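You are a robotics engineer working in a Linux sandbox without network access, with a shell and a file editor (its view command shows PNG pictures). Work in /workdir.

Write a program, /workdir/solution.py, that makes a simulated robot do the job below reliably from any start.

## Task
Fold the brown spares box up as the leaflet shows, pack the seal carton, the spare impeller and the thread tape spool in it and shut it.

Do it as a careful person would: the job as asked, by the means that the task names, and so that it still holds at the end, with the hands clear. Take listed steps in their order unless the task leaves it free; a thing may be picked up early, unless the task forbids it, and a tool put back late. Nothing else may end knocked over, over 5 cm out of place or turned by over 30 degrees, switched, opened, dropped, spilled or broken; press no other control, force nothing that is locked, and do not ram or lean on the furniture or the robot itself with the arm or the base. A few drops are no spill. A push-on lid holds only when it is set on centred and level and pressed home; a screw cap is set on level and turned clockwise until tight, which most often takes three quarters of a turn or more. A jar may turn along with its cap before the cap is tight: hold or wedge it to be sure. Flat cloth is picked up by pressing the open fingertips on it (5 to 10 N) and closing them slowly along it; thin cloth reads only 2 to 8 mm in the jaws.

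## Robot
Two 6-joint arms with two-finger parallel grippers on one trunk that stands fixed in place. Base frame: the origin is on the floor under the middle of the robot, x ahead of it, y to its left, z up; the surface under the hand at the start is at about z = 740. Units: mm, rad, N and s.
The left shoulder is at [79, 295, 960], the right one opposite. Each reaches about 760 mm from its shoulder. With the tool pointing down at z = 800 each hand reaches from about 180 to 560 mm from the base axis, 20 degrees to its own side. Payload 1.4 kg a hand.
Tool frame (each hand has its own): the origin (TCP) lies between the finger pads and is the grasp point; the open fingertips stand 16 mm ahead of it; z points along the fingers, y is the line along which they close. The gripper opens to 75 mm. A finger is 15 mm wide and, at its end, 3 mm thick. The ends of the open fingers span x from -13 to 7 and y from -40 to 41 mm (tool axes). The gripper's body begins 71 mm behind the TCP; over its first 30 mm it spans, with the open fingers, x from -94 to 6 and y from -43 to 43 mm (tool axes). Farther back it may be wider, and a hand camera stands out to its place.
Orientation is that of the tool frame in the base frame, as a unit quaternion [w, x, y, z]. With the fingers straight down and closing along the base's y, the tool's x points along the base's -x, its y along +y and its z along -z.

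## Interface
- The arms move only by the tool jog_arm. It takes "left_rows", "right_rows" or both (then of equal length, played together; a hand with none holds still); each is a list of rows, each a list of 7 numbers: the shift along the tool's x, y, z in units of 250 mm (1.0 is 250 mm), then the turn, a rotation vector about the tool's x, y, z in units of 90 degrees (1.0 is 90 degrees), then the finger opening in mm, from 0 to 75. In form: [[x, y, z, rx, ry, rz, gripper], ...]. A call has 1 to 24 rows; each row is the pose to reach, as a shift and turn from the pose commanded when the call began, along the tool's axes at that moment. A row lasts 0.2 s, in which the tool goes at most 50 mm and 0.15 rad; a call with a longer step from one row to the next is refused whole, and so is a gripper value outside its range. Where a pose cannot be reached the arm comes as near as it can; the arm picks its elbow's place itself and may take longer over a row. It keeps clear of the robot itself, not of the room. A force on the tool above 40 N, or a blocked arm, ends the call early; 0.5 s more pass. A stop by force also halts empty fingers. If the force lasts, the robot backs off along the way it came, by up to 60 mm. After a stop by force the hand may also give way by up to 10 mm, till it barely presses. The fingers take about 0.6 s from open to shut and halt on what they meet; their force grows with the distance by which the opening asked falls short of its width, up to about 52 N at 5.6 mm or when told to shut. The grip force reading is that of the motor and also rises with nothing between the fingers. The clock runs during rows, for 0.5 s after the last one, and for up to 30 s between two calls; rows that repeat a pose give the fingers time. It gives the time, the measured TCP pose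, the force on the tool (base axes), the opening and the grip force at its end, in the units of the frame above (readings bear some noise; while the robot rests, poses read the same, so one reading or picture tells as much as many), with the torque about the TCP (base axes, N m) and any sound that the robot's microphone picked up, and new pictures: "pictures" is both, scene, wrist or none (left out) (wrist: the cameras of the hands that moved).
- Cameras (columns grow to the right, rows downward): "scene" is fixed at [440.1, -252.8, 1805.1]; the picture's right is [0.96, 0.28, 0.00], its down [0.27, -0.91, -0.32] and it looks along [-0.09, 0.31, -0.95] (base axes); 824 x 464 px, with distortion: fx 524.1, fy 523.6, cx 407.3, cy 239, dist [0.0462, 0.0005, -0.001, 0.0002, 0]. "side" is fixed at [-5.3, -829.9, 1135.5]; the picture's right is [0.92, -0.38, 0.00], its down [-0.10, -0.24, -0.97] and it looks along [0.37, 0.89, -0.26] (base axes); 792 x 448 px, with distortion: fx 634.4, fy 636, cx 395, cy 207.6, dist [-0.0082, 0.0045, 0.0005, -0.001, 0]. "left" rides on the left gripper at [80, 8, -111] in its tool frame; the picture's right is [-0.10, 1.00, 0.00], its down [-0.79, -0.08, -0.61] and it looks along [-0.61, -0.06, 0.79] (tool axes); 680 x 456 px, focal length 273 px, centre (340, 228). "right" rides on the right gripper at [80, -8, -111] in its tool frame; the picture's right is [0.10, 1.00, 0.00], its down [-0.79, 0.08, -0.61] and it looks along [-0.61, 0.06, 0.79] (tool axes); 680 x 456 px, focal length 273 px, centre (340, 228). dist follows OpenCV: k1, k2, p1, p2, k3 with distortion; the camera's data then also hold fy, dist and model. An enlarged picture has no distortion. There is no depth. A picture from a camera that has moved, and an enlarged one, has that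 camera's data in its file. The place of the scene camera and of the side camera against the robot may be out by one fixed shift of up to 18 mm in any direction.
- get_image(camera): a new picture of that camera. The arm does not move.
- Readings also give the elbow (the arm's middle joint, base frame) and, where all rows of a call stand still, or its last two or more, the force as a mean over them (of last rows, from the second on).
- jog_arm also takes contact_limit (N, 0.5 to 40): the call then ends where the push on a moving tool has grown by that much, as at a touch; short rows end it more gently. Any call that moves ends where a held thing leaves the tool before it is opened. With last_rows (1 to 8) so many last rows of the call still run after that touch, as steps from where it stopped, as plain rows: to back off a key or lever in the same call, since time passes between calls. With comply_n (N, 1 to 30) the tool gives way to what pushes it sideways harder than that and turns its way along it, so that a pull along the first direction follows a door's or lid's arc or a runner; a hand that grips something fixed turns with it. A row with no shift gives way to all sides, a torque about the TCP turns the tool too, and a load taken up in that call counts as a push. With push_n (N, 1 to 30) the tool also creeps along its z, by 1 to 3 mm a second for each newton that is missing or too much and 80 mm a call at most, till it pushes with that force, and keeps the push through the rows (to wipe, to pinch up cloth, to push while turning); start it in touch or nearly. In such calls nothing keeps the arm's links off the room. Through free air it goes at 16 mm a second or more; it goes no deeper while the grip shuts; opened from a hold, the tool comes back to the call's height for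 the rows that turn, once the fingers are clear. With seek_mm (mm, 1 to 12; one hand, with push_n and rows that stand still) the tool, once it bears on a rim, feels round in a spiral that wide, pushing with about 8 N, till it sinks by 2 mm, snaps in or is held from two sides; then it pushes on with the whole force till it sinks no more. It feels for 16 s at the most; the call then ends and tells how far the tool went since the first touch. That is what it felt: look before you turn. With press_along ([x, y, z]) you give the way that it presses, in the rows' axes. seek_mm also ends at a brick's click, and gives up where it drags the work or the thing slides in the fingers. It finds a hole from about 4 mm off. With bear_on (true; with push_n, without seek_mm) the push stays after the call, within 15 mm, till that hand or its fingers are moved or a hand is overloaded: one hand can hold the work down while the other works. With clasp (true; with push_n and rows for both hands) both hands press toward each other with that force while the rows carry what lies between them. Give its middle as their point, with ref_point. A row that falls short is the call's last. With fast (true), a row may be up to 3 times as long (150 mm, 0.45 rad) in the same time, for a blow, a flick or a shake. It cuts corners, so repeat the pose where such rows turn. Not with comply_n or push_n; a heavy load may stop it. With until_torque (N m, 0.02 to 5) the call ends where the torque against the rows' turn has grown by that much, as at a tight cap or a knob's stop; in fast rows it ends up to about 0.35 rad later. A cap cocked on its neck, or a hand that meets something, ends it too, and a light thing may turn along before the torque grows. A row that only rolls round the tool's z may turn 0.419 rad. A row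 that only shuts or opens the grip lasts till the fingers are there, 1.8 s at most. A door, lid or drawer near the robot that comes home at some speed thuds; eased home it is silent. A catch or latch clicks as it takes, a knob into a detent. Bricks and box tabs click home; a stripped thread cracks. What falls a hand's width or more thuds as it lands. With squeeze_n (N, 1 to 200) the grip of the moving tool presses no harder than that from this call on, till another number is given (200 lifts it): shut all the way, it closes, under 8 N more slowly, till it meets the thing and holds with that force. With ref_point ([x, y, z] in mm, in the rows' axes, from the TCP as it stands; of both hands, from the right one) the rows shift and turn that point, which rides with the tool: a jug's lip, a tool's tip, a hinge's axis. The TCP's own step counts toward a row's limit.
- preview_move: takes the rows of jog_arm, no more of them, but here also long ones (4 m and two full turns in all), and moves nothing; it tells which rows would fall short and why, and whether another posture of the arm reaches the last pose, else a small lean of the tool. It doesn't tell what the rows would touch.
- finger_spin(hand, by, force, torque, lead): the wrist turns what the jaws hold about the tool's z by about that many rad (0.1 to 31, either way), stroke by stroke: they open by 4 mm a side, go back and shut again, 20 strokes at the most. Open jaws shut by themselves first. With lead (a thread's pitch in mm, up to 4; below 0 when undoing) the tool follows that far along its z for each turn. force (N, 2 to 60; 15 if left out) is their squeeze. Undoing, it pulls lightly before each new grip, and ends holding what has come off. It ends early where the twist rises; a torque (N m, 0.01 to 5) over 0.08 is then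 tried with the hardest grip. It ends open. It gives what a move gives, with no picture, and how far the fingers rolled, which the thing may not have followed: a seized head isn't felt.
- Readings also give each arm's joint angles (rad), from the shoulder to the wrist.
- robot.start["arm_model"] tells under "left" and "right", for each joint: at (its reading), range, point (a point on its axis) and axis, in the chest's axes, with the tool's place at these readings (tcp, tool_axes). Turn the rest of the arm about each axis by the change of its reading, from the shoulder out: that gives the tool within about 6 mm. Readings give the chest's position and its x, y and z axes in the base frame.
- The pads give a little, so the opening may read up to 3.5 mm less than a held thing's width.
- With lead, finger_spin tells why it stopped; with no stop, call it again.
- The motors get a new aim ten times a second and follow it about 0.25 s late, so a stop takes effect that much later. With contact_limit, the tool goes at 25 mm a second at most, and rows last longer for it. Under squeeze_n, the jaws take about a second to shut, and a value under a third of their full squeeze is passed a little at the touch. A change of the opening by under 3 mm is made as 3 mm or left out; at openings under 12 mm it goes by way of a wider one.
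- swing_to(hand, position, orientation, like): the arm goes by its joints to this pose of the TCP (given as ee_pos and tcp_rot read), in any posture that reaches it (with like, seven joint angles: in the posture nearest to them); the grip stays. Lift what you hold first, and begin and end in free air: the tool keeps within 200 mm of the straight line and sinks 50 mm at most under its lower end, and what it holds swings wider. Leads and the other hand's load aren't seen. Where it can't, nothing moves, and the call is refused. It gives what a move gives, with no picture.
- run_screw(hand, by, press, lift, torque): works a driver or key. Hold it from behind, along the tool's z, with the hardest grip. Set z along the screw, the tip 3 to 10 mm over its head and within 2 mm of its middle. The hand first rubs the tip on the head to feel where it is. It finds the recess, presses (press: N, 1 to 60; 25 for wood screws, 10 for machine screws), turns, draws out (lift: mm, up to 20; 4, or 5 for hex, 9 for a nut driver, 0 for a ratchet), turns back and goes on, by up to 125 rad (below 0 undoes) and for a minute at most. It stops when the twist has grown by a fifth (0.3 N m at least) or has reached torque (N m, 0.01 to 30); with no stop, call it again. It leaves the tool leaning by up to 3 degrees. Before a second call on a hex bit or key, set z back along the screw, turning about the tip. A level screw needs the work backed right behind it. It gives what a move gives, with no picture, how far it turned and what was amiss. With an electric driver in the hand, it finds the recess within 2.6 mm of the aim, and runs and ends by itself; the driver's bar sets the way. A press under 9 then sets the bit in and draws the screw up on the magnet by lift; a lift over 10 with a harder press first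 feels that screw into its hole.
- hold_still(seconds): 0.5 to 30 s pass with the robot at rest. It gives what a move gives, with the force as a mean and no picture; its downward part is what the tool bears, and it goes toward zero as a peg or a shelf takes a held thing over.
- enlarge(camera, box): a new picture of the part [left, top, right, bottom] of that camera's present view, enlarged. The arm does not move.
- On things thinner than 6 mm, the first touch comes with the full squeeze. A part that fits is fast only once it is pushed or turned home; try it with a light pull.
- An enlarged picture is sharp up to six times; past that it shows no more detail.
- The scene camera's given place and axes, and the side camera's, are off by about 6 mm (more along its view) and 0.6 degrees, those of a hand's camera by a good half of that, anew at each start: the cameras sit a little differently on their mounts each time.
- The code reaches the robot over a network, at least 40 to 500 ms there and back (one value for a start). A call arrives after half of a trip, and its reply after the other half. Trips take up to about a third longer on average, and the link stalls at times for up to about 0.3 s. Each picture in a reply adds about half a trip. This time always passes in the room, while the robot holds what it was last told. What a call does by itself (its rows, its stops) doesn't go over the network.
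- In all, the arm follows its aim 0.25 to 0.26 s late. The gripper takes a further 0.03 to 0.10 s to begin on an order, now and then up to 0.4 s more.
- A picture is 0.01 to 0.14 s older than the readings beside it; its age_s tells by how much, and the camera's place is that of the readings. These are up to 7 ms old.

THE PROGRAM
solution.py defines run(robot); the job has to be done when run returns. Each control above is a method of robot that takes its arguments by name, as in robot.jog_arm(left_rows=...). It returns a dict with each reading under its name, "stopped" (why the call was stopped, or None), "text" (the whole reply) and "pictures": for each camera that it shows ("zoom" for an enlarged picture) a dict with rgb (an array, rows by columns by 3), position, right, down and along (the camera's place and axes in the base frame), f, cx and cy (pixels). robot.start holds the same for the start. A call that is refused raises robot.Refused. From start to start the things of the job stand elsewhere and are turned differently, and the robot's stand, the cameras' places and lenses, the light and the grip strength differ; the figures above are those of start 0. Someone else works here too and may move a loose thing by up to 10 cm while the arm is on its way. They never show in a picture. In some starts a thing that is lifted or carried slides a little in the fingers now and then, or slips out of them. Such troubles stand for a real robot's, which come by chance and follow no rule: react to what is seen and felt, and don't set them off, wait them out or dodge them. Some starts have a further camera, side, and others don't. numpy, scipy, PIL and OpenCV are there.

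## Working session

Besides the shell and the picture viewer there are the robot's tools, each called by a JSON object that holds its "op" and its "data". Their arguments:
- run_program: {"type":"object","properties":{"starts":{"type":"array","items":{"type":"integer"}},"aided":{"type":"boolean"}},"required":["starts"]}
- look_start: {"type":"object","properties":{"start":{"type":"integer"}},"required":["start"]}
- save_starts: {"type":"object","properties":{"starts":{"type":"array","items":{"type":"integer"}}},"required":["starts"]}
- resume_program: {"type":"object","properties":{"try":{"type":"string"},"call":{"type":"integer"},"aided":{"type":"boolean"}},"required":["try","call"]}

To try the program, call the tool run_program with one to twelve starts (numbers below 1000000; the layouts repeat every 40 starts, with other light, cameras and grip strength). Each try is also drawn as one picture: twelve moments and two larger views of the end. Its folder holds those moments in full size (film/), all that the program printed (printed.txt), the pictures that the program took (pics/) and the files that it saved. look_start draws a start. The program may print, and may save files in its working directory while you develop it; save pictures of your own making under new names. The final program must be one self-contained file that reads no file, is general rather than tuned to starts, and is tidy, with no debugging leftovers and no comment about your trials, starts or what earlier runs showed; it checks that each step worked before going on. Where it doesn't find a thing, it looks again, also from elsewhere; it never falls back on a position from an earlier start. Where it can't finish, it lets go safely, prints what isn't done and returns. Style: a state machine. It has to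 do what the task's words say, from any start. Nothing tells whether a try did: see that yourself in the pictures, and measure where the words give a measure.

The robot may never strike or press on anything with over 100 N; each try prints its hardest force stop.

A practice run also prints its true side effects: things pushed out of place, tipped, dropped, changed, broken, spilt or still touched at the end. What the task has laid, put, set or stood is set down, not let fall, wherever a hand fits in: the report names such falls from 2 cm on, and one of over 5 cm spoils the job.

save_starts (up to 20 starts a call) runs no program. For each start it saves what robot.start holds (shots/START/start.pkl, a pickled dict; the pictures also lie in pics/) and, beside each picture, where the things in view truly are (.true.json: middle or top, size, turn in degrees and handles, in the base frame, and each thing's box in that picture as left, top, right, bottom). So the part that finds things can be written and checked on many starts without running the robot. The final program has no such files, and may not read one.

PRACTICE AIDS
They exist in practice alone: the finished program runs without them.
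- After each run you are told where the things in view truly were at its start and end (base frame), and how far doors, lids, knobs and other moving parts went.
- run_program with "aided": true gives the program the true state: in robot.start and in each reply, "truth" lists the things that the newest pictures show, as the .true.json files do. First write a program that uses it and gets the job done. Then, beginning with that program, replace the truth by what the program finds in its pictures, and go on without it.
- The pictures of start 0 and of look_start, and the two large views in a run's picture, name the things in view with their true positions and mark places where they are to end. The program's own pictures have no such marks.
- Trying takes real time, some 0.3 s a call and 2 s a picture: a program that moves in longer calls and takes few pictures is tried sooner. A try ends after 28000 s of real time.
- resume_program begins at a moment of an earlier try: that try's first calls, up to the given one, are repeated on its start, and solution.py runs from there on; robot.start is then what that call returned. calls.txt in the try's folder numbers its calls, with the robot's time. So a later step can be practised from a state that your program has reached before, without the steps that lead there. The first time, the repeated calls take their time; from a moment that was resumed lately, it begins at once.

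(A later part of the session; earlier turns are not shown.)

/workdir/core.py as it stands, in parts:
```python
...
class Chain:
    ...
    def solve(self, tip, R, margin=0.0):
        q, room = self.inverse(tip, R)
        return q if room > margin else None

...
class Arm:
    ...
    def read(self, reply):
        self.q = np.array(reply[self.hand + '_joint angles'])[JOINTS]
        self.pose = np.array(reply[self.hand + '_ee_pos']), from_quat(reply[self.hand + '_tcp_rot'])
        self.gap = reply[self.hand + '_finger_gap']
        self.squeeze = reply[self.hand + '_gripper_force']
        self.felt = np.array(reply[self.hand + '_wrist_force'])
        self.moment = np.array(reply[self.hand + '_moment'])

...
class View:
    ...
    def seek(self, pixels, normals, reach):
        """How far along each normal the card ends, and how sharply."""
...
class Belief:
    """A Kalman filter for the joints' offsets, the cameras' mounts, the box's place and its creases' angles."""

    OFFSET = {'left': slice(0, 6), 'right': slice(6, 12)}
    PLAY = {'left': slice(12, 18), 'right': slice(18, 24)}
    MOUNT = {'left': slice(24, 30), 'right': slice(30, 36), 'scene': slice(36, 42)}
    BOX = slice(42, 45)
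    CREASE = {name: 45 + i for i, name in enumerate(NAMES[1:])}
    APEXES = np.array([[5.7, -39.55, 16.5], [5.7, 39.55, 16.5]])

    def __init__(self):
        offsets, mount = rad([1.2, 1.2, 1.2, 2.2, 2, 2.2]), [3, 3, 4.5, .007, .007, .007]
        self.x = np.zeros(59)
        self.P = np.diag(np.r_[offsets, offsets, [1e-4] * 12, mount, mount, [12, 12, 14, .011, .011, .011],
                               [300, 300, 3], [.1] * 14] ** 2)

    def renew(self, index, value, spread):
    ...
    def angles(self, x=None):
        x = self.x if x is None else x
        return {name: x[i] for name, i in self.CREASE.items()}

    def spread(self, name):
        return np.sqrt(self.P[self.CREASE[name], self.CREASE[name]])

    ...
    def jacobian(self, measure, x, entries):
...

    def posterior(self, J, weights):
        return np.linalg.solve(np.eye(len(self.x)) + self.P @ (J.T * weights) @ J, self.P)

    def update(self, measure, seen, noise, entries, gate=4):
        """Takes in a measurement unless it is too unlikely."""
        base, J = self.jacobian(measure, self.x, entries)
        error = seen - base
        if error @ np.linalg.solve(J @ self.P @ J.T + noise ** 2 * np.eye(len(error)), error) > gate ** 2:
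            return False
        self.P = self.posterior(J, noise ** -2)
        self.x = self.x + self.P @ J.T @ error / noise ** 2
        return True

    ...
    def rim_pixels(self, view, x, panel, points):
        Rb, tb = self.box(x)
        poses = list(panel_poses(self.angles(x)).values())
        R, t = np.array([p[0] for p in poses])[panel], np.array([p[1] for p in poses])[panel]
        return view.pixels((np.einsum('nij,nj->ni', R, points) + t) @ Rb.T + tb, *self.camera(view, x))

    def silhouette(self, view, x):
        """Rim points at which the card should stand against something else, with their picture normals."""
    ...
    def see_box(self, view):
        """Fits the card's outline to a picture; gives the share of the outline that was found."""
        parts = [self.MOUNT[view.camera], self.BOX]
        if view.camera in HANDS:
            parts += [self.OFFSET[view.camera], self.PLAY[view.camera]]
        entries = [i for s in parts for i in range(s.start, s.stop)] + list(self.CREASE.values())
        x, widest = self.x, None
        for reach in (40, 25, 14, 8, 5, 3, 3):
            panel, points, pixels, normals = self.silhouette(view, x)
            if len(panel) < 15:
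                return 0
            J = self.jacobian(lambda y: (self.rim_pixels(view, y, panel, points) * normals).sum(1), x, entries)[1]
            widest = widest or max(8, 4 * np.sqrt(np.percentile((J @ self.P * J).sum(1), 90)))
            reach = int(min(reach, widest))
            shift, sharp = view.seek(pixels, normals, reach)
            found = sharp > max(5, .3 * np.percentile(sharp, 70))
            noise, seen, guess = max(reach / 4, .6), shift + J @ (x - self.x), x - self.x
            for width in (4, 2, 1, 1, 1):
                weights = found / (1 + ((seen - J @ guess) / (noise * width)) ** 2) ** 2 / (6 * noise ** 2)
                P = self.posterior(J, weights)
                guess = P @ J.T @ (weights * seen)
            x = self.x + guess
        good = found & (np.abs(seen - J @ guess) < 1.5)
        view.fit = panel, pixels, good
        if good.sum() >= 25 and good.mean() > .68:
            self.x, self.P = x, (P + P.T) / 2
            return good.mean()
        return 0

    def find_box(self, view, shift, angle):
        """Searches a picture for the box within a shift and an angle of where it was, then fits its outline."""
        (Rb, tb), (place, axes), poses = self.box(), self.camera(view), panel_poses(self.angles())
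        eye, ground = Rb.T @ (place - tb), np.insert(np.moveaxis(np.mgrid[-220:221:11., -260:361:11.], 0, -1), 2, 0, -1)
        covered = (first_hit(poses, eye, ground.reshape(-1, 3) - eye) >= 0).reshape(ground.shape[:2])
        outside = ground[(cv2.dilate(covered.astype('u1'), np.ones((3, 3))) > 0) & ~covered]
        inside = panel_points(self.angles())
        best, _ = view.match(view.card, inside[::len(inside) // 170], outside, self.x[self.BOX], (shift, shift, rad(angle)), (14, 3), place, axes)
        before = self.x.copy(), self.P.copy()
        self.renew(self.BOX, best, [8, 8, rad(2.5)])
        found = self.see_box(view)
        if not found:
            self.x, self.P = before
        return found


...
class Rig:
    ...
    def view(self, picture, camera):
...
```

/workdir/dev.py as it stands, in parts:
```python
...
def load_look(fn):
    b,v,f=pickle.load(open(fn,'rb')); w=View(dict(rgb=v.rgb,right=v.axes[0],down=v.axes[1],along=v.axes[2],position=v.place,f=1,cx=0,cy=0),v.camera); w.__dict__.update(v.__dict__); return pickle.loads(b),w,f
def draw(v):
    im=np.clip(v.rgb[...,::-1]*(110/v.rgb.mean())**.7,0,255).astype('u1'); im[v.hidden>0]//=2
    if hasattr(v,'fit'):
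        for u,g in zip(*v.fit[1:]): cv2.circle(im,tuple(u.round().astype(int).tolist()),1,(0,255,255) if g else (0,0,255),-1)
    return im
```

```bash
cd /workdir && sed -n 330,612p job.py; cat jd.py dev.py relook.py solution.py sv.py
```

```text
            to = np.ravel_multi_index((cells + step).T, shape, mode=('clip', 'clip', 'wrap'))
            keep = usable & usable[to] & (to != index)
            length = np.linalg.norm(self.change(self.grid[keep], self.grid[to[keep]]) * self.LEVER, axis=1)
            links.append((index[keep], to[keep], length * np.interp(room[to[keep]], [10, 35], [3, 1])))
        source, target, cost = map(np.concatenate, zip(*links))
        cost, before = dijkstra(csr_matrix((cost, (source, target)), (len(room) + 1,) * 2), indices=len(room), return_predecessors=True)
        return np.where(room > 16, cost[:-1], np.inf), before

    def station(self, ways, holding, wanted):
        """A route to the nearest place at which one of the ways can be taken, or None."""
        cost, before = self.routes()
        order = np.argsort(cost)[:np.isfinite(cost).sum()]
        failed = np.full((1, 3), 1e4)
        for cells in np.array_split(order, len(order) // 1000 + 1):
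            good = np.zeros(len(cells), bool)
            for hand in HANDS:
                works = self.reaches(hand, ways, self.grid[cells], wanted)
                left = np.flatnonzero(works.any(0))
                held = not holding or np.array([way.holds for way in ways]) @ self.reaches(other(hand), holding, self.grid[cells[left]], wanted)
                good[left] |= (works[:, left] & held).any(0)
            for cell in cells[good]:
                if len(failed) > 60 or np.linalg.norm(self.change(self.grid[cell], failed) * self.LEVER, axis=1).min() < 38:
                    continue
                if self.at(self.grid[cell], ways, holding, wanted):
                    route = [cell]
                    while before[route[0]] < len(self.grid):
                        route.insert(0, before[route[0]])
                    return self.grid[route]
                failed = np.vstack([failed, self.grid[cell]])
        return None

    def path(self, goal):
        """Places on the straight way from where the box is to the goal."""
        start = self.belief.x[Belief.BOX]
        change = self.change(start, goal)
        return start + np.linspace(0, 1, int(np.linalg.norm(change * self.LEVER) / 14) + 2)[:, None] * change

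    def carrier(self, route):
        """The farthest place of a route to which one hand can slide the box, with that hand and its hold."""
        angles = self.belief.angles()
        holding = self.clear_of_box([Grasp(name, angles, flip, lean) for name in self.standing_sides() for flip in (1, -1)
                                     for lean in (-30, -15, 0, 15, 30)] or holds(('base', 25)))
        for goal in route[::-1]:
            path = self.path(goal)
            room = self.free(path)
            if len(route) > 1 and room.min() < min(room[0] - 5, 12):
                continue
            tried = [(way.penalty - min(100 * self.joints(hand, way, path)[1].min(), 30), hand, way) for hand in HANDS
                     for way, good in zip(holding, self.reaches(hand, holding, path[::-1][::2], .08)) if good.all()]
            for _, hand, way in sorted(tried, key=lambda entry: entry[0])[:12]:
                tree = cKDTree(np.vstack([self.resting[other(hand)], *self.rig.obstacles.values()]))
                q, slack = self.joints(hand, way, path)
                if slack.min() > .08 and min(self.rig.clearance(hand, k, way.GAP, tree, False) for k in q[::3, 1]) > 12:
                    return goal, hand, way
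        raise Trouble('neither hand can slide the box')


# ---------------------------------------------------------------- the steps

class Folder:
    """Folds the box."""

    def __init__(self, rig):
        self.rig, self.belief, self.planner = rig, rig.belief, Planner(rig)

    def note(self, *args, **options):
        pass

    def leg(self, pose, **options):
        R, t = self.belief.box()
        return dict(tip=R @ pose[0] + t, R=R @ pose[1], **options)

    def approach(self, hand, pose, grip):
        """Goes to a pose by the box and looks at it from there."""
        self.rig.travel(hand, **self.leg(pose), grip=grip)
        before = self.belief.x[Belief.BOX].copy()
        self.check(hand)
        if np.linalg.norm(self.planner.change(before, self.belief.x[Belief.BOX]) * Planner.LEVER) > 22:
            raise Trouble('the box has been moved')

    def check(self, hand):
        found = self.rig.look(hand)
        if not found:
            raise Trouble('the box does not look as expected')
        return found

    def park(self, hand):
        tip, R = self.planner.rest[hand]
        if np.linalg.norm(self.rig.tip(hand)[0] - tip) > 40:
            self.rig.travel(hand, tip, R, 75)

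    def dwell(self, seconds):
        self.rig.take(self.rig.robot.hold_still(seconds=seconds))

    def has_card(self, hand):
        return 1 < self.rig.arms[hand].gap < 5

    def prepare(self, ways, holding=()):
        """Chooses how to do a step, having first slid the box to where it can be done."""
        planner = self.planner
        planner.map_room()
        ways, holding = planner.clear_of_box(ways), planner.clear_of_box(holding)
        planner.pair(ways, holding)
        for count in range(7):
            choice = planner.at(self.belief.x[Belief.BOX], ways, holding, .07 if count else .12)
            if choice:
                self.note('plan', choice[0], choice[1].label, choice[2] and choice[2].label)
                self.park(other(choice[0]))
                return choice
            routes = (planner.station(ways, holding, wanted) for wanted in (.22, .14, .09))
            route = next((route for route in routes if route is not None), None)
            if route is None:
                break
            self.slide(*planner.carrier(route))
        raise Trouble('there is no place at which the hands reach the box')

    def slide(self, goal, hand, way):
        """Slides the box over the bench: by a standing side, or under two fingertips while it is flat."""
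        rig, by_side = self.rig, isinstance(way, Grasp)
        self.note('slide', hand, way.label, goal[:2], deg(goal[2]))
        self.park(other(hand))
        if by_side:
            self.approach(hand, way.pose(40), way.GAP)
            way.angles = self.belief.angles()
            rig.move(hand, self.leg(way.pose(), step=10), dict(grip=0, rows=5))
            if not self.has_card(hand):
                raise Trouble('the side is not between the fingers')
        else:
            self.hold(hand, way, 5)
        rows, path = [], self.planner.path(goal)
        force = 0 * Z if by_side else 2 * unit([*(path[-1] - path[0])[:2], 0]) - 5 * Z
        for place in path[1:]:
            self.belief.x[Belief.BOX] = place
            rows += rig.line(hand, **self.leg(way.pose()), force=force)
        rig.play(hand, rows)
        if by_side:
            rig.move(hand, dict(rows=2), dict(grip=30, rows=4), self.leg(way.pose(45)), dict(grip=75, rows=2))
        else:
            rig.move(hand, dict(rows=2), dict(force=-2 * Z, rows=4))
            self.let_go(hand, way)
        self.measure(hand)

    def hold(self, hand, way, press=12):
        self.approach(hand, way.pose(30), way.GAP)
        self.rig.move(hand, self.leg(way.pose(6)), self.leg(way.pose(-2), step=3))
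        self.rig.move(hand, self.leg(way.pose(), force=-press * Z))

    def let_go(self, hand, way):
        self.rig.move(hand, dict(force=0 * Z), self.leg(way.pose(30)))

    def measure(self, hand, spread=8, **expected):
        """Looks how far the creases stand after a step that may also have nudged the box."""
        self.belief.expect(spread, **expected)
        self.belief.box_nudged()
        found = self.check(hand)
        self.note(' seen', {n: f'{self.belief.angles()[n]:.0f}+-{self.belief.spread(n):.1f}' for n in expected}, f'fit {found:.2f}', truth=True)

    def pinch(self, hand, way):
        """Lifts the edge of a flat panel so that it stays off the bench."""
        rig, arm, width, tilt = self.rig, self.rig.arms[hand], way.width, -4
        middle = width + 5 - 37.5

        def tilting_moment():
            moment = arm.moment - np.cross(TIP * arm.pose[1][:, 2] / 1000, arm.felt)
            return -moment @ self.belief.box()[0] @ way.axis

        def rolled(tilt, gap, press):
            return self.leg(way.pose(middle - gap / 2, 3, tilt, -gap / 2), force=-press * Z, finger=-way.outer * gap / 2)

        self.approach(hand, way.pose(middle, 30, tilt), 75)
        rig.move(hand, self.leg(way.pose(middle, 8, tilt)), self.leg(way.pose(middle, -1.5, tilt), step=3))
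        rig.move(hand, self.leg(way.pose(middle, 1, tilt), force=-16 * Z))
        for count in range(16):     # until both fingertips bear
            outer_bears = tilting_moment() <= -.3
            if count and not outer_bears:
                break
            tilt += .5 if outer_bears else -2
            rig.move(hand, self.leg(way.pose(middle, 1, tilt), rows=2))
        if tilting_moment() > .1:
            tilt -= .5
            rig.move(hand, self.leg(way.pose(middle, 1, tilt), rows=2))
        rig.move(hand, dict(grip=width + 14, rows=2))
        rig.move(hand, dict(grip=width + 9, rows=2))
        rig.move(hand, dict(grip=width - 8, rows=8), squeeze_n=14)
        gap, gaps, level = arm.gap, [arm.gap], tilt
        for goal in (20, 32, Pinch.TILT):
            rig.move(hand, *[rolled(t, gap, min(16, 8 / sin(max(t, 1)))) for t in between(tilt, goal, 4)])
            tilt = goal
            gaps.append(arm.gap)
            if arm.gap < width - 6:
                break
        else:
            self.dwell(4)
        self.note('pinched', level, count, gaps, truth=True)
        rig.move(hand, *[rolled(t, gap, 16) for t in between(tilt, 20, 5)])
        arm.grip = arm.gap
        rig.move(hand, dict(grip=75, force=0 * Z, rows=3), self.leg(way.pose(middle - gap / 2, 25, 15, -37)),
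                 self.leg(way.pose(5, 45, 5, -37)), squeeze_n=200)
        self.measure(hand, **{way.name: 18})

    def swing(self, hand, way):
        """Takes a lifted panel by its faces and bends it so far that it stays nearly upright."""
        rig, tilt = self.rig, way.TILT
        angle = self.belief.angles()[way.name]
        edge_x, edge_w = way.width * cos(angle), way.width * sin(angle)
        depth = min((edge_w - 6) / cos(tilt), 18)
        x, w, radius = edge_x + depth * sin(tilt), edge_w - depth * cos(tilt), way.width - depth

        def outer_tip(x, w, **options):
            return self.leg(way.pose(x, w, tilt, 16), **options)

        self.approach(hand, way.pose(x + 22, edge_w + 20, tilt, 16), 32)
        rig.move(hand, outer_tip(x + 10, w + 3, step=8), outer_tip(x + 6, w, step=4), outer_tip(x - 1, w, step=3))
        rig.move(hand, dict(grip=0, rows=5), squeeze_n=10)
        rig.move(hand, self.leg(way.polar(radius - 1, 90 + tilt), step=4), dict(rows=2), squeeze_n=200)
        angle, held = 90 + tilt, self.has_card(hand)
        if held:
            rig.move(hand, *[self.leg(way.polar(radius, a), force=-np.interp(a, [100, 130], [3, 6]) * Z)
                             for a in between(angle, way.top, 4)])
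            self.dwell(12)
            self.note(' held', hand=hand, truth=True)
            angle = springs_back_to(way.top)
            rig.move(hand, *[self.leg(way.polar(radius, a), force=0 * Z) for a in between(way.top, angle, 4)])
        rig.move(hand, dict(grip=24, rows=4), self.leg(way.polar(way.width + 15, angle)), self.leg(way.viewing(), grip=75))
        if held and way.name in 'LR' and way.top == way.FULL:      # the ears have rubbed on the walls beside them
            self.belief.expect(4, **{way.name + ear: -11 for ear in 'FB'})
        self.measure(hand, 5 if held else 15, **{way.name: angle if held else 20})

    def lift_edge(self, hand, way):
        for _ in range(5):
            if self.belief.angles()[way.name] > 14:
                return
            self.pinch(hand, way)
        raise Trouble(f'the edge of panel {way.name} does not come up')

    def stand(self, names):
        """Stands up whichever of these panels is handiest; the first side may only be raised enough to turn the box by."""
        angles, tops = self.belief.angles(), [Swing.FULL] + [Swing.PART] * (not self.planner.standing_sides())
        hand, way, _ = self.prepare([(Swing if angles[name] > 20 else Stand)(name, side, lean, top) for name in names
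                                     for side in (1, -1) for lean in (-12, 0, 12, 25, 35) for top in tops])
        self.lift_edge(hand, way)
        self.swing(hand, way)

    def turn_an_ear(self, names):
        angles = self.belief.angles()
        spots = [('lid', 150), ('lid', 205)] + ([('F', -85), ('I', -150)] if angles['I'] < 5 else [('B', 100)])
        hand, way, hold = self.prepare([EarTurn(name, angles, flip, lean) for name in names for flip in (1, -1)
                                        for lean in (-12, 0, 12)], holds(*spots))
        self.park(hand)
        self.hold(other(hand), hold)
        self.turn_ear(hand, way)
        self.let_go(other(hand), hold)
        return way.name

    def turn_ear(self, hand, way):
        rig, side = self.rig, way.name[0]
        self.approach(hand, way.first(40), 62)
        way.angles = self.belief.angles()
        start, rest = way.start(), springs_back_to(way.TOP)
        rig.move(hand, self.leg(way.first(), step=10), dict(grip=0, rows=7))
        rig.move(hand, self.leg(way.at(start), rows=2), *[self.leg(way.at(a)) for a in between(start, way.TOP, 5)])
        self.dwell(12)
        self.note(' turned', hand=hand, truth=True)
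        rig.move(hand, *[self.leg(way.at(a)) for a in between(way.TOP, rest, 5)])
        rig.move(hand, dict(grip=24, rows=4), self.leg(way.at(rest, 40)), dict(grip=75, rows=2))
        self.measure(hand, 3, **{way.name: rest, side: way.SIDE})

    def roll(self):
        rig = self.rig
        hand, way, hold = self.prepare([Roll(side, lean) for side in (1, -1) for lean in (-12, 0, 12, 25)],
                                          holds(('B', 100), ('lid', 150)))
        self.park(hand)
        self.hold(other(hand), hold)
        path = np.vstack([way.RISE, way.TUCK[1:]])
        self.approach(hand, way.at(0, 45, *path[0, 2:4], 25)[0], 0)
        path[0, 1] = self.belief.angles()['I']
        rig.move(hand, self.leg(way.at(*path[0, :4], 12)[0], step=8), self.leg(way.at(*path[0, :4])[0], step=4))
        inward = self.belief.box()[0] @ Y
        for a, b in zip(path, path[1:]):
            rig.move(hand, *[self.leg(way.at(*k[:4])[0], grip=k[3], force=k[4] * inward - k[5] * Z, finger=-way.outer * k[3] / 2)
                             for k in np.linspace(a, b, 6)[1:]])
            self.note(' roll', b, self.belief.box()[0].T @ (rig.tip(hand)[0] - self.leg(way.at(*b[:4])[0])['tip']), hand=hand, truth=True)
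        return hand, way, hold
import sys; sys.path.insert(0,'/workdir')
from dev import *
import job,time
from job import *
def start(robot,name=None,layout=10):
    r,d=begin(robot,name); f=Folder(r)
    def note(*a,hand=None,truth=False):
        t=' '.join(str(round(x,2) if isinstance(x,float) else x) for x in a)
        d.say(t,hand) if truth else print(t)
    f.note=note
    if name is None:
        for h in HANDS: r.look(h)
        import json; n=layout; e,L=pickle.load(open('/workdir/state/env.pkl','rb'))[n]; r.obstacles['leaflet']=L; r.edge=e
    f.planner.edge=r.edge
    return r,d,f
from core import *
import pickle
np.set_printoptions(precision=1,suppress=True,linewidth=200)
SH={'left side':'L','right side':'R','front wall':'F','wall top':'T','inner wall':'I','back wall':'B','lid':'lid','lid flap':'flap','left front ear':'LF','right front ear':'RF','left back ear':'LB','right back ear':'RB','left lid wing':'LW','right lid wing':'RW'}
def things(r):
    t=r['truth']; t=t['things'] if isinstance(t,dict) else t
    return {x['name']:x for x in t}
class Dev:
    """truth helpers"""
    def __init__(s,rig): s.rig=rig; s.ang={}; s.said={}; s.n=0; s.th={}; s.cams={}; s.upd()
    def upd(s):
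        for cam in('scene','side'):
            try: r=s.rig.robot.get_image(camera=cam)
            except Exception: continue
            s.cams[cam]=r['pictures'][cam]; d=things(r); s.th.update(d)
            for n,x in d.items():
                if 'now' in x and n[17:] in SH: s.ang[SH[n[17:]]]=round(x['now'],1)
    def loc(s,p): Rb,tb=s.rig.belief.box(); return Rb.T@(p-tb)
    def say(s,t,h=None,pic=None):
        s.upd(); ch={k:v for k,v in s.ang.items() if abs(v-s.said.get(k,0))>.9}; s.said.update(ch); b=s.th['brown spares box']; Rb=s.rig.belief.box()[0]
        a=s.rig.arms.get(h); snd=[l for l in s.rig.reply['text'].split('\n') if 'sound' in l or 'heard' in l]
        print(t,ch,[int(x) for x in b['centre'][:2]],b['yaw'],*(['tilt',b['tilt'],b['centre'][2]] if b['tilt'] else []),*([f"{s.loc(s.rig.tip(h)[0])} F{Rb.T@a.felt} g{a.gap}/{a.squeeze}"] if h else []),*snd)
        if pic: s.pic(*pic)
    def pic(s,at=(0,0,30),half=130,cam='side'):
        Rb,tb=s.rig.belief.box(); P=s.cams[cam]; d=Rb@np.array(at,float)+tb-P['position']; z=d@P['along']; u=P['cx']+P['f']*(d@P['right'])/z; v=P['cy']+P['f']*(d@P['down'])/z
        w=half*P['f']/z; H,W=P['rgb'].shape[:2]; hh=w*H/W; u=np.clip(u,w,W-w); v=np.clip(v,hh,H-hh)
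        r=s.rig.robot.enlarge(camera=cam,box=[int(u-w),int(v-hh),int(u+w),int(v+hh)]); cv2.imwrite(f'e{s.n:02d}_{cam}.png',r['pictures']['zoom']['rgb'][...,::-1]); s.n+=1
    def fit(s,v=None):
        v=v or s.rig.last_view; im=np.clip(v.rgb[...,::-1]*(110/v.rgb.mean())**.7,0,255).astype('u1'); im[v.hidden>0]//=2
        if hasattr(v,'fit'):
            for u,g in zip(*v.fit[1:]): cv2.circle(im,tuple(u.round().astype(int).tolist()),1,(0,255,255) if g else (0,0,255),-1)
        cv2.imwrite(f'e{s.n:02d}_fit.png',im); s.n+=1
    def seed(s):
        b=s.th['brown spares box']; B=s.rig.belief; B.renew(B.BOX,[*b['centre'][:2],rad(b['yaw'])],[2,2,.01]); B.expect(.5,**s.ang)
        for n in('seal carton','spare impeller','thread tape spool'):
            if n in s.th: s.rig.obstacles[n]=shell([-28,-28,-12],[28,28,12])+s.th[n]['centre']
    def leaflet(s,c,yaw): P=shell([-210,-96,-133],[210,96,133],8); P=np.array([(x,-96+192*t,-133+266*t) for x in range(-210,211,14) for t in np.linspace(0,1,24)]); s.rig.obstacles['leaflet']=P@turn(Z,rad(yaw)).T+c
    def save(s,name):
        r=s.rig; print('SAVE',name,'call',r.robot.n); rob=r.robot; r.robot=None; lv=r.__dict__.pop('last_view',None); rp=r.reply; r.reply={k:v for k,v in rp.items() if k!='pictures'}
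        pickle.dump((r,rob.n,s.ang,s.th,s.said),open(f'/workdir/state/{name}.pkl','wb')); r.robot=rob; r.last_view=lv
class Count:
    def __init__(s,robot,n=0): s.robot=robot; s.n=n; s.start=robot.start; s.Refused=robot.Refused
    def __getattr__(s,k):
        f=getattr(s.robot,k)
        def g(**kw): s.n+=1; return f(**kw)
        return g
def begin(robot,name=None):
    DUMP[0]=type(robot).__name__!='Fake'
    if name is None:
        r=Rig(Count(robot)); d=Dev(r); d.seed(); return r,d
    r,n,ang,th,said=pickle.load(open(f'/workdir/state/{name}.pkl','rb')); r.robot=Count(robot,n)
    if type(robot).__name__=='Fake':
        for h,a in r.arms.items(): robot.cmd[h]=a.command; robot.q[h]=a.q; robot.g[h]=a.gap
    d=Dev(r); d.ang={**ang,**d.ang}; d.th={**th,**d.th}; d.said=said; return r,d

_see=Belief.see_box; _n=[0]
def see_box(self,view,*a,**k):
    before=pickle.dumps(self); f=_see(self,view,*a,**k)
    if DUMP[0] and getattr(view,'dumped',0)==0:
        view.dumped=1; v=object.__new__(View); v.__dict__={k:x for k,x in view.__dict__.items() if k not in('brown','red','light','blue','card','fit')}
        pickle.dump((before,v,f),open(f'look{_n[0]:03d}{"" if f else "X"}.pkl','wb')); _n[0]+=1
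    return f
DUMP=[False]; Belief.see_box=see_box
def load_look(fn):
    b,v,f=pickle.load(open(fn,'rb')); w=View(dict(rgb=v.rgb,right=v.axes[0],down=v.axes[1],along=v.axes[2],position=v.place,f=1,cx=0,cy=0),v.camera); w.__dict__.update(v.__dict__); return pickle.loads(b),w,f
def draw(v):
    im=np.clip(v.rgb[...,::-1]*(110/v.rgb.mean())**.7,0,255).astype('u1'); im[v.hidden>0]//=2
    if hasattr(v,'fit'):
        for u,g in zip(*v.fit[1:]): cv2.circle(im,tuple(u.round().astype(int).tolist()),1,(0,255,255) if g else (0,0,255),-1)
    return im
import sys,glob; from dev import *
ims=[]
for fn in sys.argv[1:]:
    B,v,f=load_look(fn); x=B.x.copy(); g=B.see_box(v); print(fn[-12:],round(f,2),round(g,2),hasattr(v,'fit') and (len(v.fit[2]),round(v.fit[2].mean(),2)),(B.x-x)[42:45]*[1,1,57.3],{k:round(a) for k,a in B.angles().items() if abs(a)>1}); ims.append(cv2.resize(draw(v),(680,456)))
ims=ims[:6]; ims+=[0*ims[0]]*(len(ims)%2); cv2.imwrite('m.png',np.vstack([np.hstack(ims[i:i+2]) for i in range(0,len(ims),2)]))
import sys; sys.path.insert(0,'/workdir')
from jd import *
def run(robot):
    r,d,f=start(robot,'sides'); B=r.belief
    left=['LB','RB']
    while left: left.remove(f.turn_an_ear(left))
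    h,w,_=f.prepare([Pinch('I',s,l) for s in(1,-1) for l in (-12,0,12,25)]); f.lift_edge(h,w); d.save('pinchI')
    left=['LF','RF']
    while left: left.remove(f.turn_an_ear(left))
    d.pic(); d.save('ears')
    H,way,hold=f.roll(); d.pic((0,-50,40),90); d.save('roll1')
    r.move(H,dict(grip=0,rows=5),squeeze_n=20); d.say('shut',H); d.pic((0,-50,40),90); print([l for l in r.reply['text'].split('\n') if not l.startswith(('left','right','chest'))])
    r.move(H,dict(grip=30,force=0*Z,rows=4),f.leg(way.pose(-3.5,85,0)),squeeze_n=200); d.say('off',H); f.let_go(other(H),hold); d.pic(); d.save('roll2')
from core import *

LEAFLET = np.array([(x, 192 * t, 265 * t) for x in range(-210, 211, 14) for t in np.linspace(0, 1, 24)])


def bench_colour(view, belief):
    """Redness, blueness and brightness of the bench round the box."""
    ring = np.array([(r * np.cos(a), r * np.sin(a), 0) for r in (190, 240, 290) for a in np.arange(0, 6.28, .05)]) + belief.box()[1]
    u, v = np.clip(view.pixels(ring, *belief.camera(view)), 0, np.array(view.red.shape[::-1]) - 1).astype(int).T
    colours = np.c_[view.red[v, u], view.blue[v, u], view.light[v, u]][(view.hidden[v, u] == 0) & (view.card[v, u] < 0)]
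    greenest = np.argsort(colours[:, 0] + colours[:, 1])
    return np.median(colours[greenest[:len(greenest) // 2]], 0)


def find_edge(view, belief, colour):
    """The x of the bench's front edge."""
    xs = np.arange(40, 500, 3.)
    ground = np.stack(np.meshgrid(xs, np.arange(-300, 400, 8.), BENCH), -1)[:, :, 0]
    where = view.pixels(ground, *belief.camera(view)).transpose(2, 0, 1)[::-1]
    alike = (np.hypot(view.red - colour[0], view.blue - colour[1]) < .065) & (abs(view.light - colour[2]) < .6)
    evidence = np.where((view.card > 0) | (view.hidden > 0), 0, 2. * alike - 1)
    profile = map_coordinates(evidence, where, order=0).mean(0)
    return xs[np.argmax(np.cumsum(profile[::-1])[::-1])]


def find_leaflet(view, belief, colour):
    """Points on the leaflet, which leans back from its foot."""
    evidence = np.clip((view.light - colour[2] + 3 * (view.red - colour[0]) - .27) / .1, -1, 1) * (view.card < 0)
    rim = [(x, 192 * t, 265 * t) for x in (-232, 232) for t in np.linspace(0, 1, 12)] + [(x, -20, 0) for x in range(-210, 211, 14)]
    place, score = view.match(evidence, LEAFLET[::7], rim, np.array([640, 150, -np.pi / 2]), (200, 360, rad(48)), (20, 5), *belief.camera(view))
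    return LEAFLET @ turn(Z, place[2]).T + [*place[:2], BENCH], place, score
```

```bash
cd /workdir && ls runs/044_start10/ && cat runs/044_start10/printed.txt | head -40 && python relook.py runs/044_start10/look*.pkl
```

```text
calls.txt
film
film.png
look000.pkl
look001.pkl
look002X.pkl
pics
printed.txt
solution.py
slide right ('L', 1, 0) [400. -20.] 65.1
 seen {} fit 0.84 {'L': 85.0} [408, -26] 65.0
plan left ('LB', 1, 0) ('I', -150, 30, 0)
Traceback (most recent call last):
  File "solution.py", line 6, in run
    while left: left.remove(f.turn_an_ear(left))
                            ~~~~~~~~~~~~~^^^^^^
  File "/workdir/job.py", line 579, in turn_an_ear
    self.hold(other(hand), hold)
    ~~~~~~~~~^^^^^^^^^^^^^^^^^^^
  File "/workdir/job.py", line 473, in hold
    self.approach(hand, way.pose(30), way.GAP)
    ~~~~~~~~~~~~~^^^^^^^^^^^^^^^^^^^^^^^^^^^^^
  File "/workdir/job.py", line 406, in approach
    self.check(hand)
    ~~~~~~~~~~^^^^^^
  File "/workdir/job.py", line 413, in check
    raise Trouble('the box does not look as expected')
core.Trouble: the box does not look as expected
/look000.pkl 0.88 0.88 (104, np.float64(0.88)) [-3.8  2.4  0.5] {'R': 88, 'L': 86, 'RB': -12, 'RF': -11, 'LB': -11, 'LF': -8}
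/look001.pkl 0.84 0.84 (97, np.float64(0.84)) [-1.2 -2.7  0. ] {'R': 87, 'L': 86, 'RB': -13, 'RF': -11, 'LB': -11, 'LF': -8}
look002X.pkl 0 0 (65, np.float64(0.65)) [0. 0. 0.] {'R': 87, 'L': 86, 'RB': -13, 'RF': -11, 'LB': -11, 'LF': -8}
```

View /workdir/m.png

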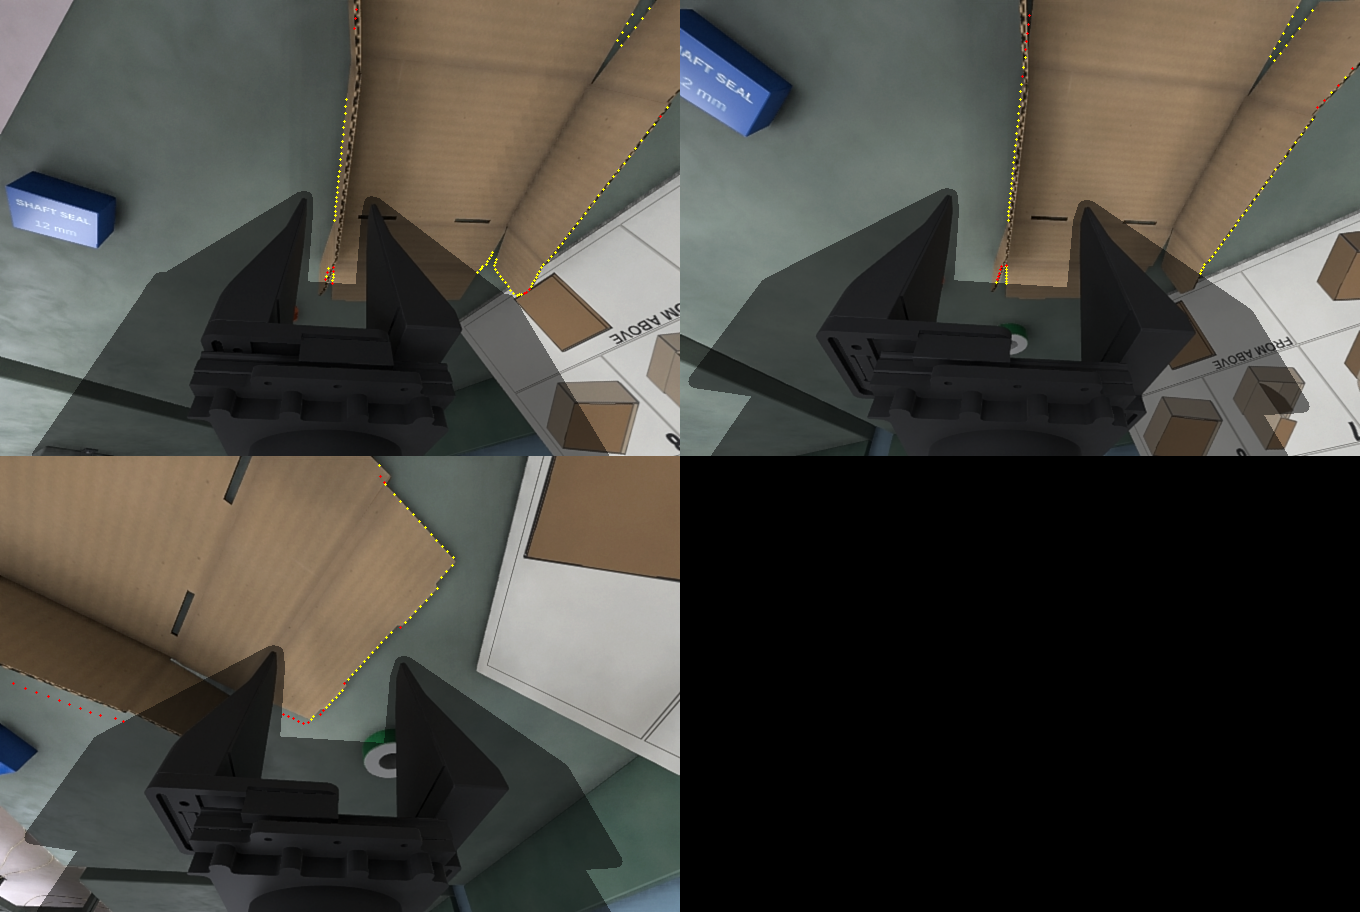

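```bash
cd /workdir && cat > t5.py <<'E'
import sys; from dev import *
B,v,f=load_look(sys.argv[1])
print('sd',np.sqrt(np.diag(B.P))[[*range(0,12)]]*57.3); print('x',B.x[:12]*57.3)
print('mount',B.x[24:36],np.sqrt(np.diag(B.P))[24:36]); print('box',B.x[42:45]*[1,1,57.3],np.sqrt(np.diag(B.P))[42:45]*[1,1,57.3]); print({k:(round(a,1),round(B.spread(k),1)) for k,a in B.angles().items()})
panel,pts,pix,nor=B.silhouette(v,B.x)
im=draw(v)
for u in pix: cv2.circle(im,tuple(u.round().astype(int).tolist()),1,(255,255,0),-1)
parts=[B.MOUNT[v.camera],B.BOX,B.OFFSET[v.camera],B.PLAY[v.camera]]
entries=[i for s in parts for i in range(s.start,s.stop)]+list(B.CREASE.values())
J=B.jacobian(lambda y:(B.rim_pixels(v,y,panel,pts)*nor).sum(1),B.x,entries)[1]
sd=np.sqrt((J@B.P*J).sum(1)); sh,sharp=v.seek(pix,nor,40)
for i in range(0,len(sd),3): print(NAMES[panel[i]],pix[i],round(sd[i],1),round(sh[i],1),round(sharp[i],1))
cv2.imwrite('m.png',cv2.resize(im,None,fx=1.6,fy=1.6))
E
python t5.py runs/044_start10/look002X.pkl; grep -n "" runs/044_start10/calls.txt | tail -12 | cut -c1-200
```

```text
sd [0.2 0.3 0.6 0.4 0.3 0.4 0.4 0.4 0.6 0.5 0.4 0.6]
x [ 0.8 -0.6  0.4 -0.8  2.1 -2.   0.5  0.7 -0.7  0.4 -0.4 -2. ]
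mount [-1.7 -2.   1.4  0.   0.  -0.   6.8 -0.8 -4.2 -0.   0.  -0. ] [0.5 0.8 0.4 0.  0.  0.  0.8 0.9 0.8 0.  0.  0. ]
box [398.7 -22.8  65.1] [4.  2.9 0.5]
{'R': (np.float64(87.4), np.float64(0.6)), 'L': (np.float64(85.9), np.float64(0.8)), 'RB': (np.float64(-12.5), np.float64(1.3)), 'RF': (np.float64(-10.9), np.float64(0.5)), 'LB': (np.float64(-10.9), np.float64(3.4)), 'LF': (np.float64(-8.5), np.float64(0.9)), 'F': (np.float64(-0.1), np.float64(0.3)), 'T': (np.float64(-0.1), np.float64(0.4)), 'I': (np.float64(-0.0), np.float64(0.1)), 'B': (np.float64(0.1), np.float64(0.3)), 'lid': (np.float64(0.2), np.float64(0.4)), 'flap': (np.float64(0.0), np.float64(0.5)), 'RW': (np.float64(-0.0), np.float64(0.5)), 'LW': (np.float64(-0.0), np.float64(0.5))}
L [108.8 264.6] 3.9 -13.6 17.9
L [ 78.9 253.8] 4.1 -14.0 18.6
L [ 46.8 242.1] 4.3 -14.4 19.9
L [ 12.2 229.5] 4.6 -15.7 15.6
F [382.4  20.7] 7.3 6.5 19.1
T [388.2  38.7] 7.2 5.6 18.4
I [409.   61.4] 6.7 5.2 23.0
I [426.9  80.3] 6.5 4.5 20.5
I [443.5  97.8] 6.4 4.0 19.4
I [453.  116.7] 7.3 -5.9 21.2
I [438.1 139.2] 6.9 -5.8 22.0
I [422.1 156.1] 6.6 -5.7 22.8
I [407.2 171.8] 6.3 -5.6 21.6
I [388.2 186.2] 6.1 -5.1 20.8
I [374.7 200.7] 5.9 -5.1 21.0
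I [362.1 214.3] 5.6 -4.9 21.6
I [350.3 226.9] 5.4 -4.8 21.8
I [341.7 241.1] 5.2 -4.8 23.6
I [332.  251.4] 5.0 -4.8 24.6
I [322.9 261. ] 4.9 -7.7 24.2
I [310.9 269.2] 4.8 -16.0 10.3
I [296.2 265.8] 2.4 -7.8 23.9
106:106 267.4 s get_image
107:107 270.5 s jog_arm
108:108 272.1 s jog_arm
109:109 275.5 s jog_arm
110:110 275.6 s get_image
111:111 275.8 s get_image
112:112 275.9 s get_image
113:113 281.4 s jog_arm
114:114 283.1 s jog_arm
115:115 288.6 s jog_arm
116:116 293.8 s jog_arm
117:117 293.8 s get_image
```

View /workdir/m.png

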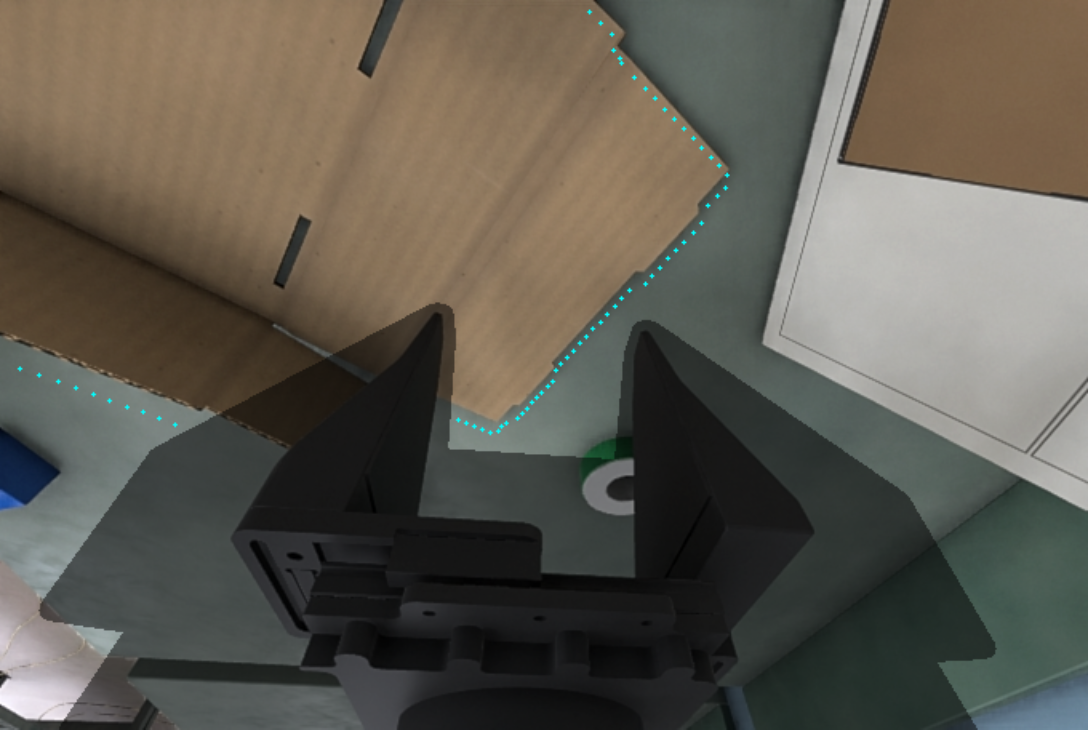

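```bash
cd /workdir && python - <<'E'
s=open('core.py').read()
old=s[s.index("    def posterior(self, J, weights):"):s.index("    def update(self, measure")]
new='''    def posterior(self, J, weights, P):
        return np.linalg.solve(np.eye(len(P)) + P @ (J.T * weights) @ J, P)

'''
s=s.replace(old,new)
s=s.replace("self.P = self.posterior(J, noise ** -2)","self.P = self.posterior(J, noise ** -2, self.P)")
old=s[s.index("        x, widest = self.x, None"):s.index("    def find_box(self")]
new='''        x, widest, loose = self.x, None, self.P + np.diag(self.SLACK ** 2)
        for reach in (40, 25, 14, 8, 5, 3, 3):
            panel, points, pixels, normals = self.silhouette(view, x)
            if len(panel) < 15:
                return 0
            J = self.jacobian(lambda y: (self.rim_pixels(view, y, panel, points) * normals).sum(1), x, entries)[1]
            widest = widest or max(8, 3 * np.sqrt(np.percentile((J @ loose * J).sum(1), 90)))
            reach = int(min(reach, widest))
            shift, sharp = view.seek(pixels, normals, reach)
            found = sharp > max(5, .3 * np.percentile(sharp, 70))
            noise, seen, guess = max(reach / 5, .6), shift + J @ (x - self.x), x - self.x
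            for width in (4, 2, 1, 1, 1):
                weights = found / (1 + ((seen - J @ guess) / (noise * width)) ** 2) ** 2 / (6 * noise ** 2)
                guess = self.posterior(J, weights, loose) @ J.T @ (weights * seen)
            x = self.x + guess
        good = found & (np.abs(seen - J @ guess) < 1.5)
        view.fit = panel, pixels, good
        if good.sum() < 25 or good.mean() < .68:
            return 0
        P = self.posterior(J, weights, self.P + np.diag((self.SLACK / 12) ** 2))
        self.x, self.P = self.x + P @ J.T @ (weights * seen), (P + P.T) / 2
        return good.mean()

'''
s=s.replace(old,new)
s=s.replace('''    APEXES = np.array([[5.7''','''    SLACK = np.r_[[.008] * 12, [0] * 12, [1.5, 1.5, 1.5, .004, .004, .004] * 3, 4, 4, .015, [2] * 14]    # for doubt in the model
    APEXES = np.array([[5.7''')
open('core.py','w').write(s)
E
python relook.py runs/044_start10/look*.pkl
```

```text
/look000.pkl 0.88 0.91 (105, np.float64(0.91)) [-4.   2.7  0.4] {'R': 87, 'L': 86, 'RB': -13, 'RF': -11, 'LB': -11, 'LF': -8}
/look001.pkl 0.84 0.92 (91, np.float64(0.92)) [ 1.6 -4.   0.1] {'R': 87, 'L': 86, 'RB': -12, 'RF': -11, 'LB': -11, 'LF': -9}
look002X.pkl 0 0.97 (69, np.float64(0.97)) [-0.8 -0.5  0.2] {'R': 87, 'L': 86, 'RB': -13, 'RF': -11, 'LB': -11, 'LF': -9}
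```

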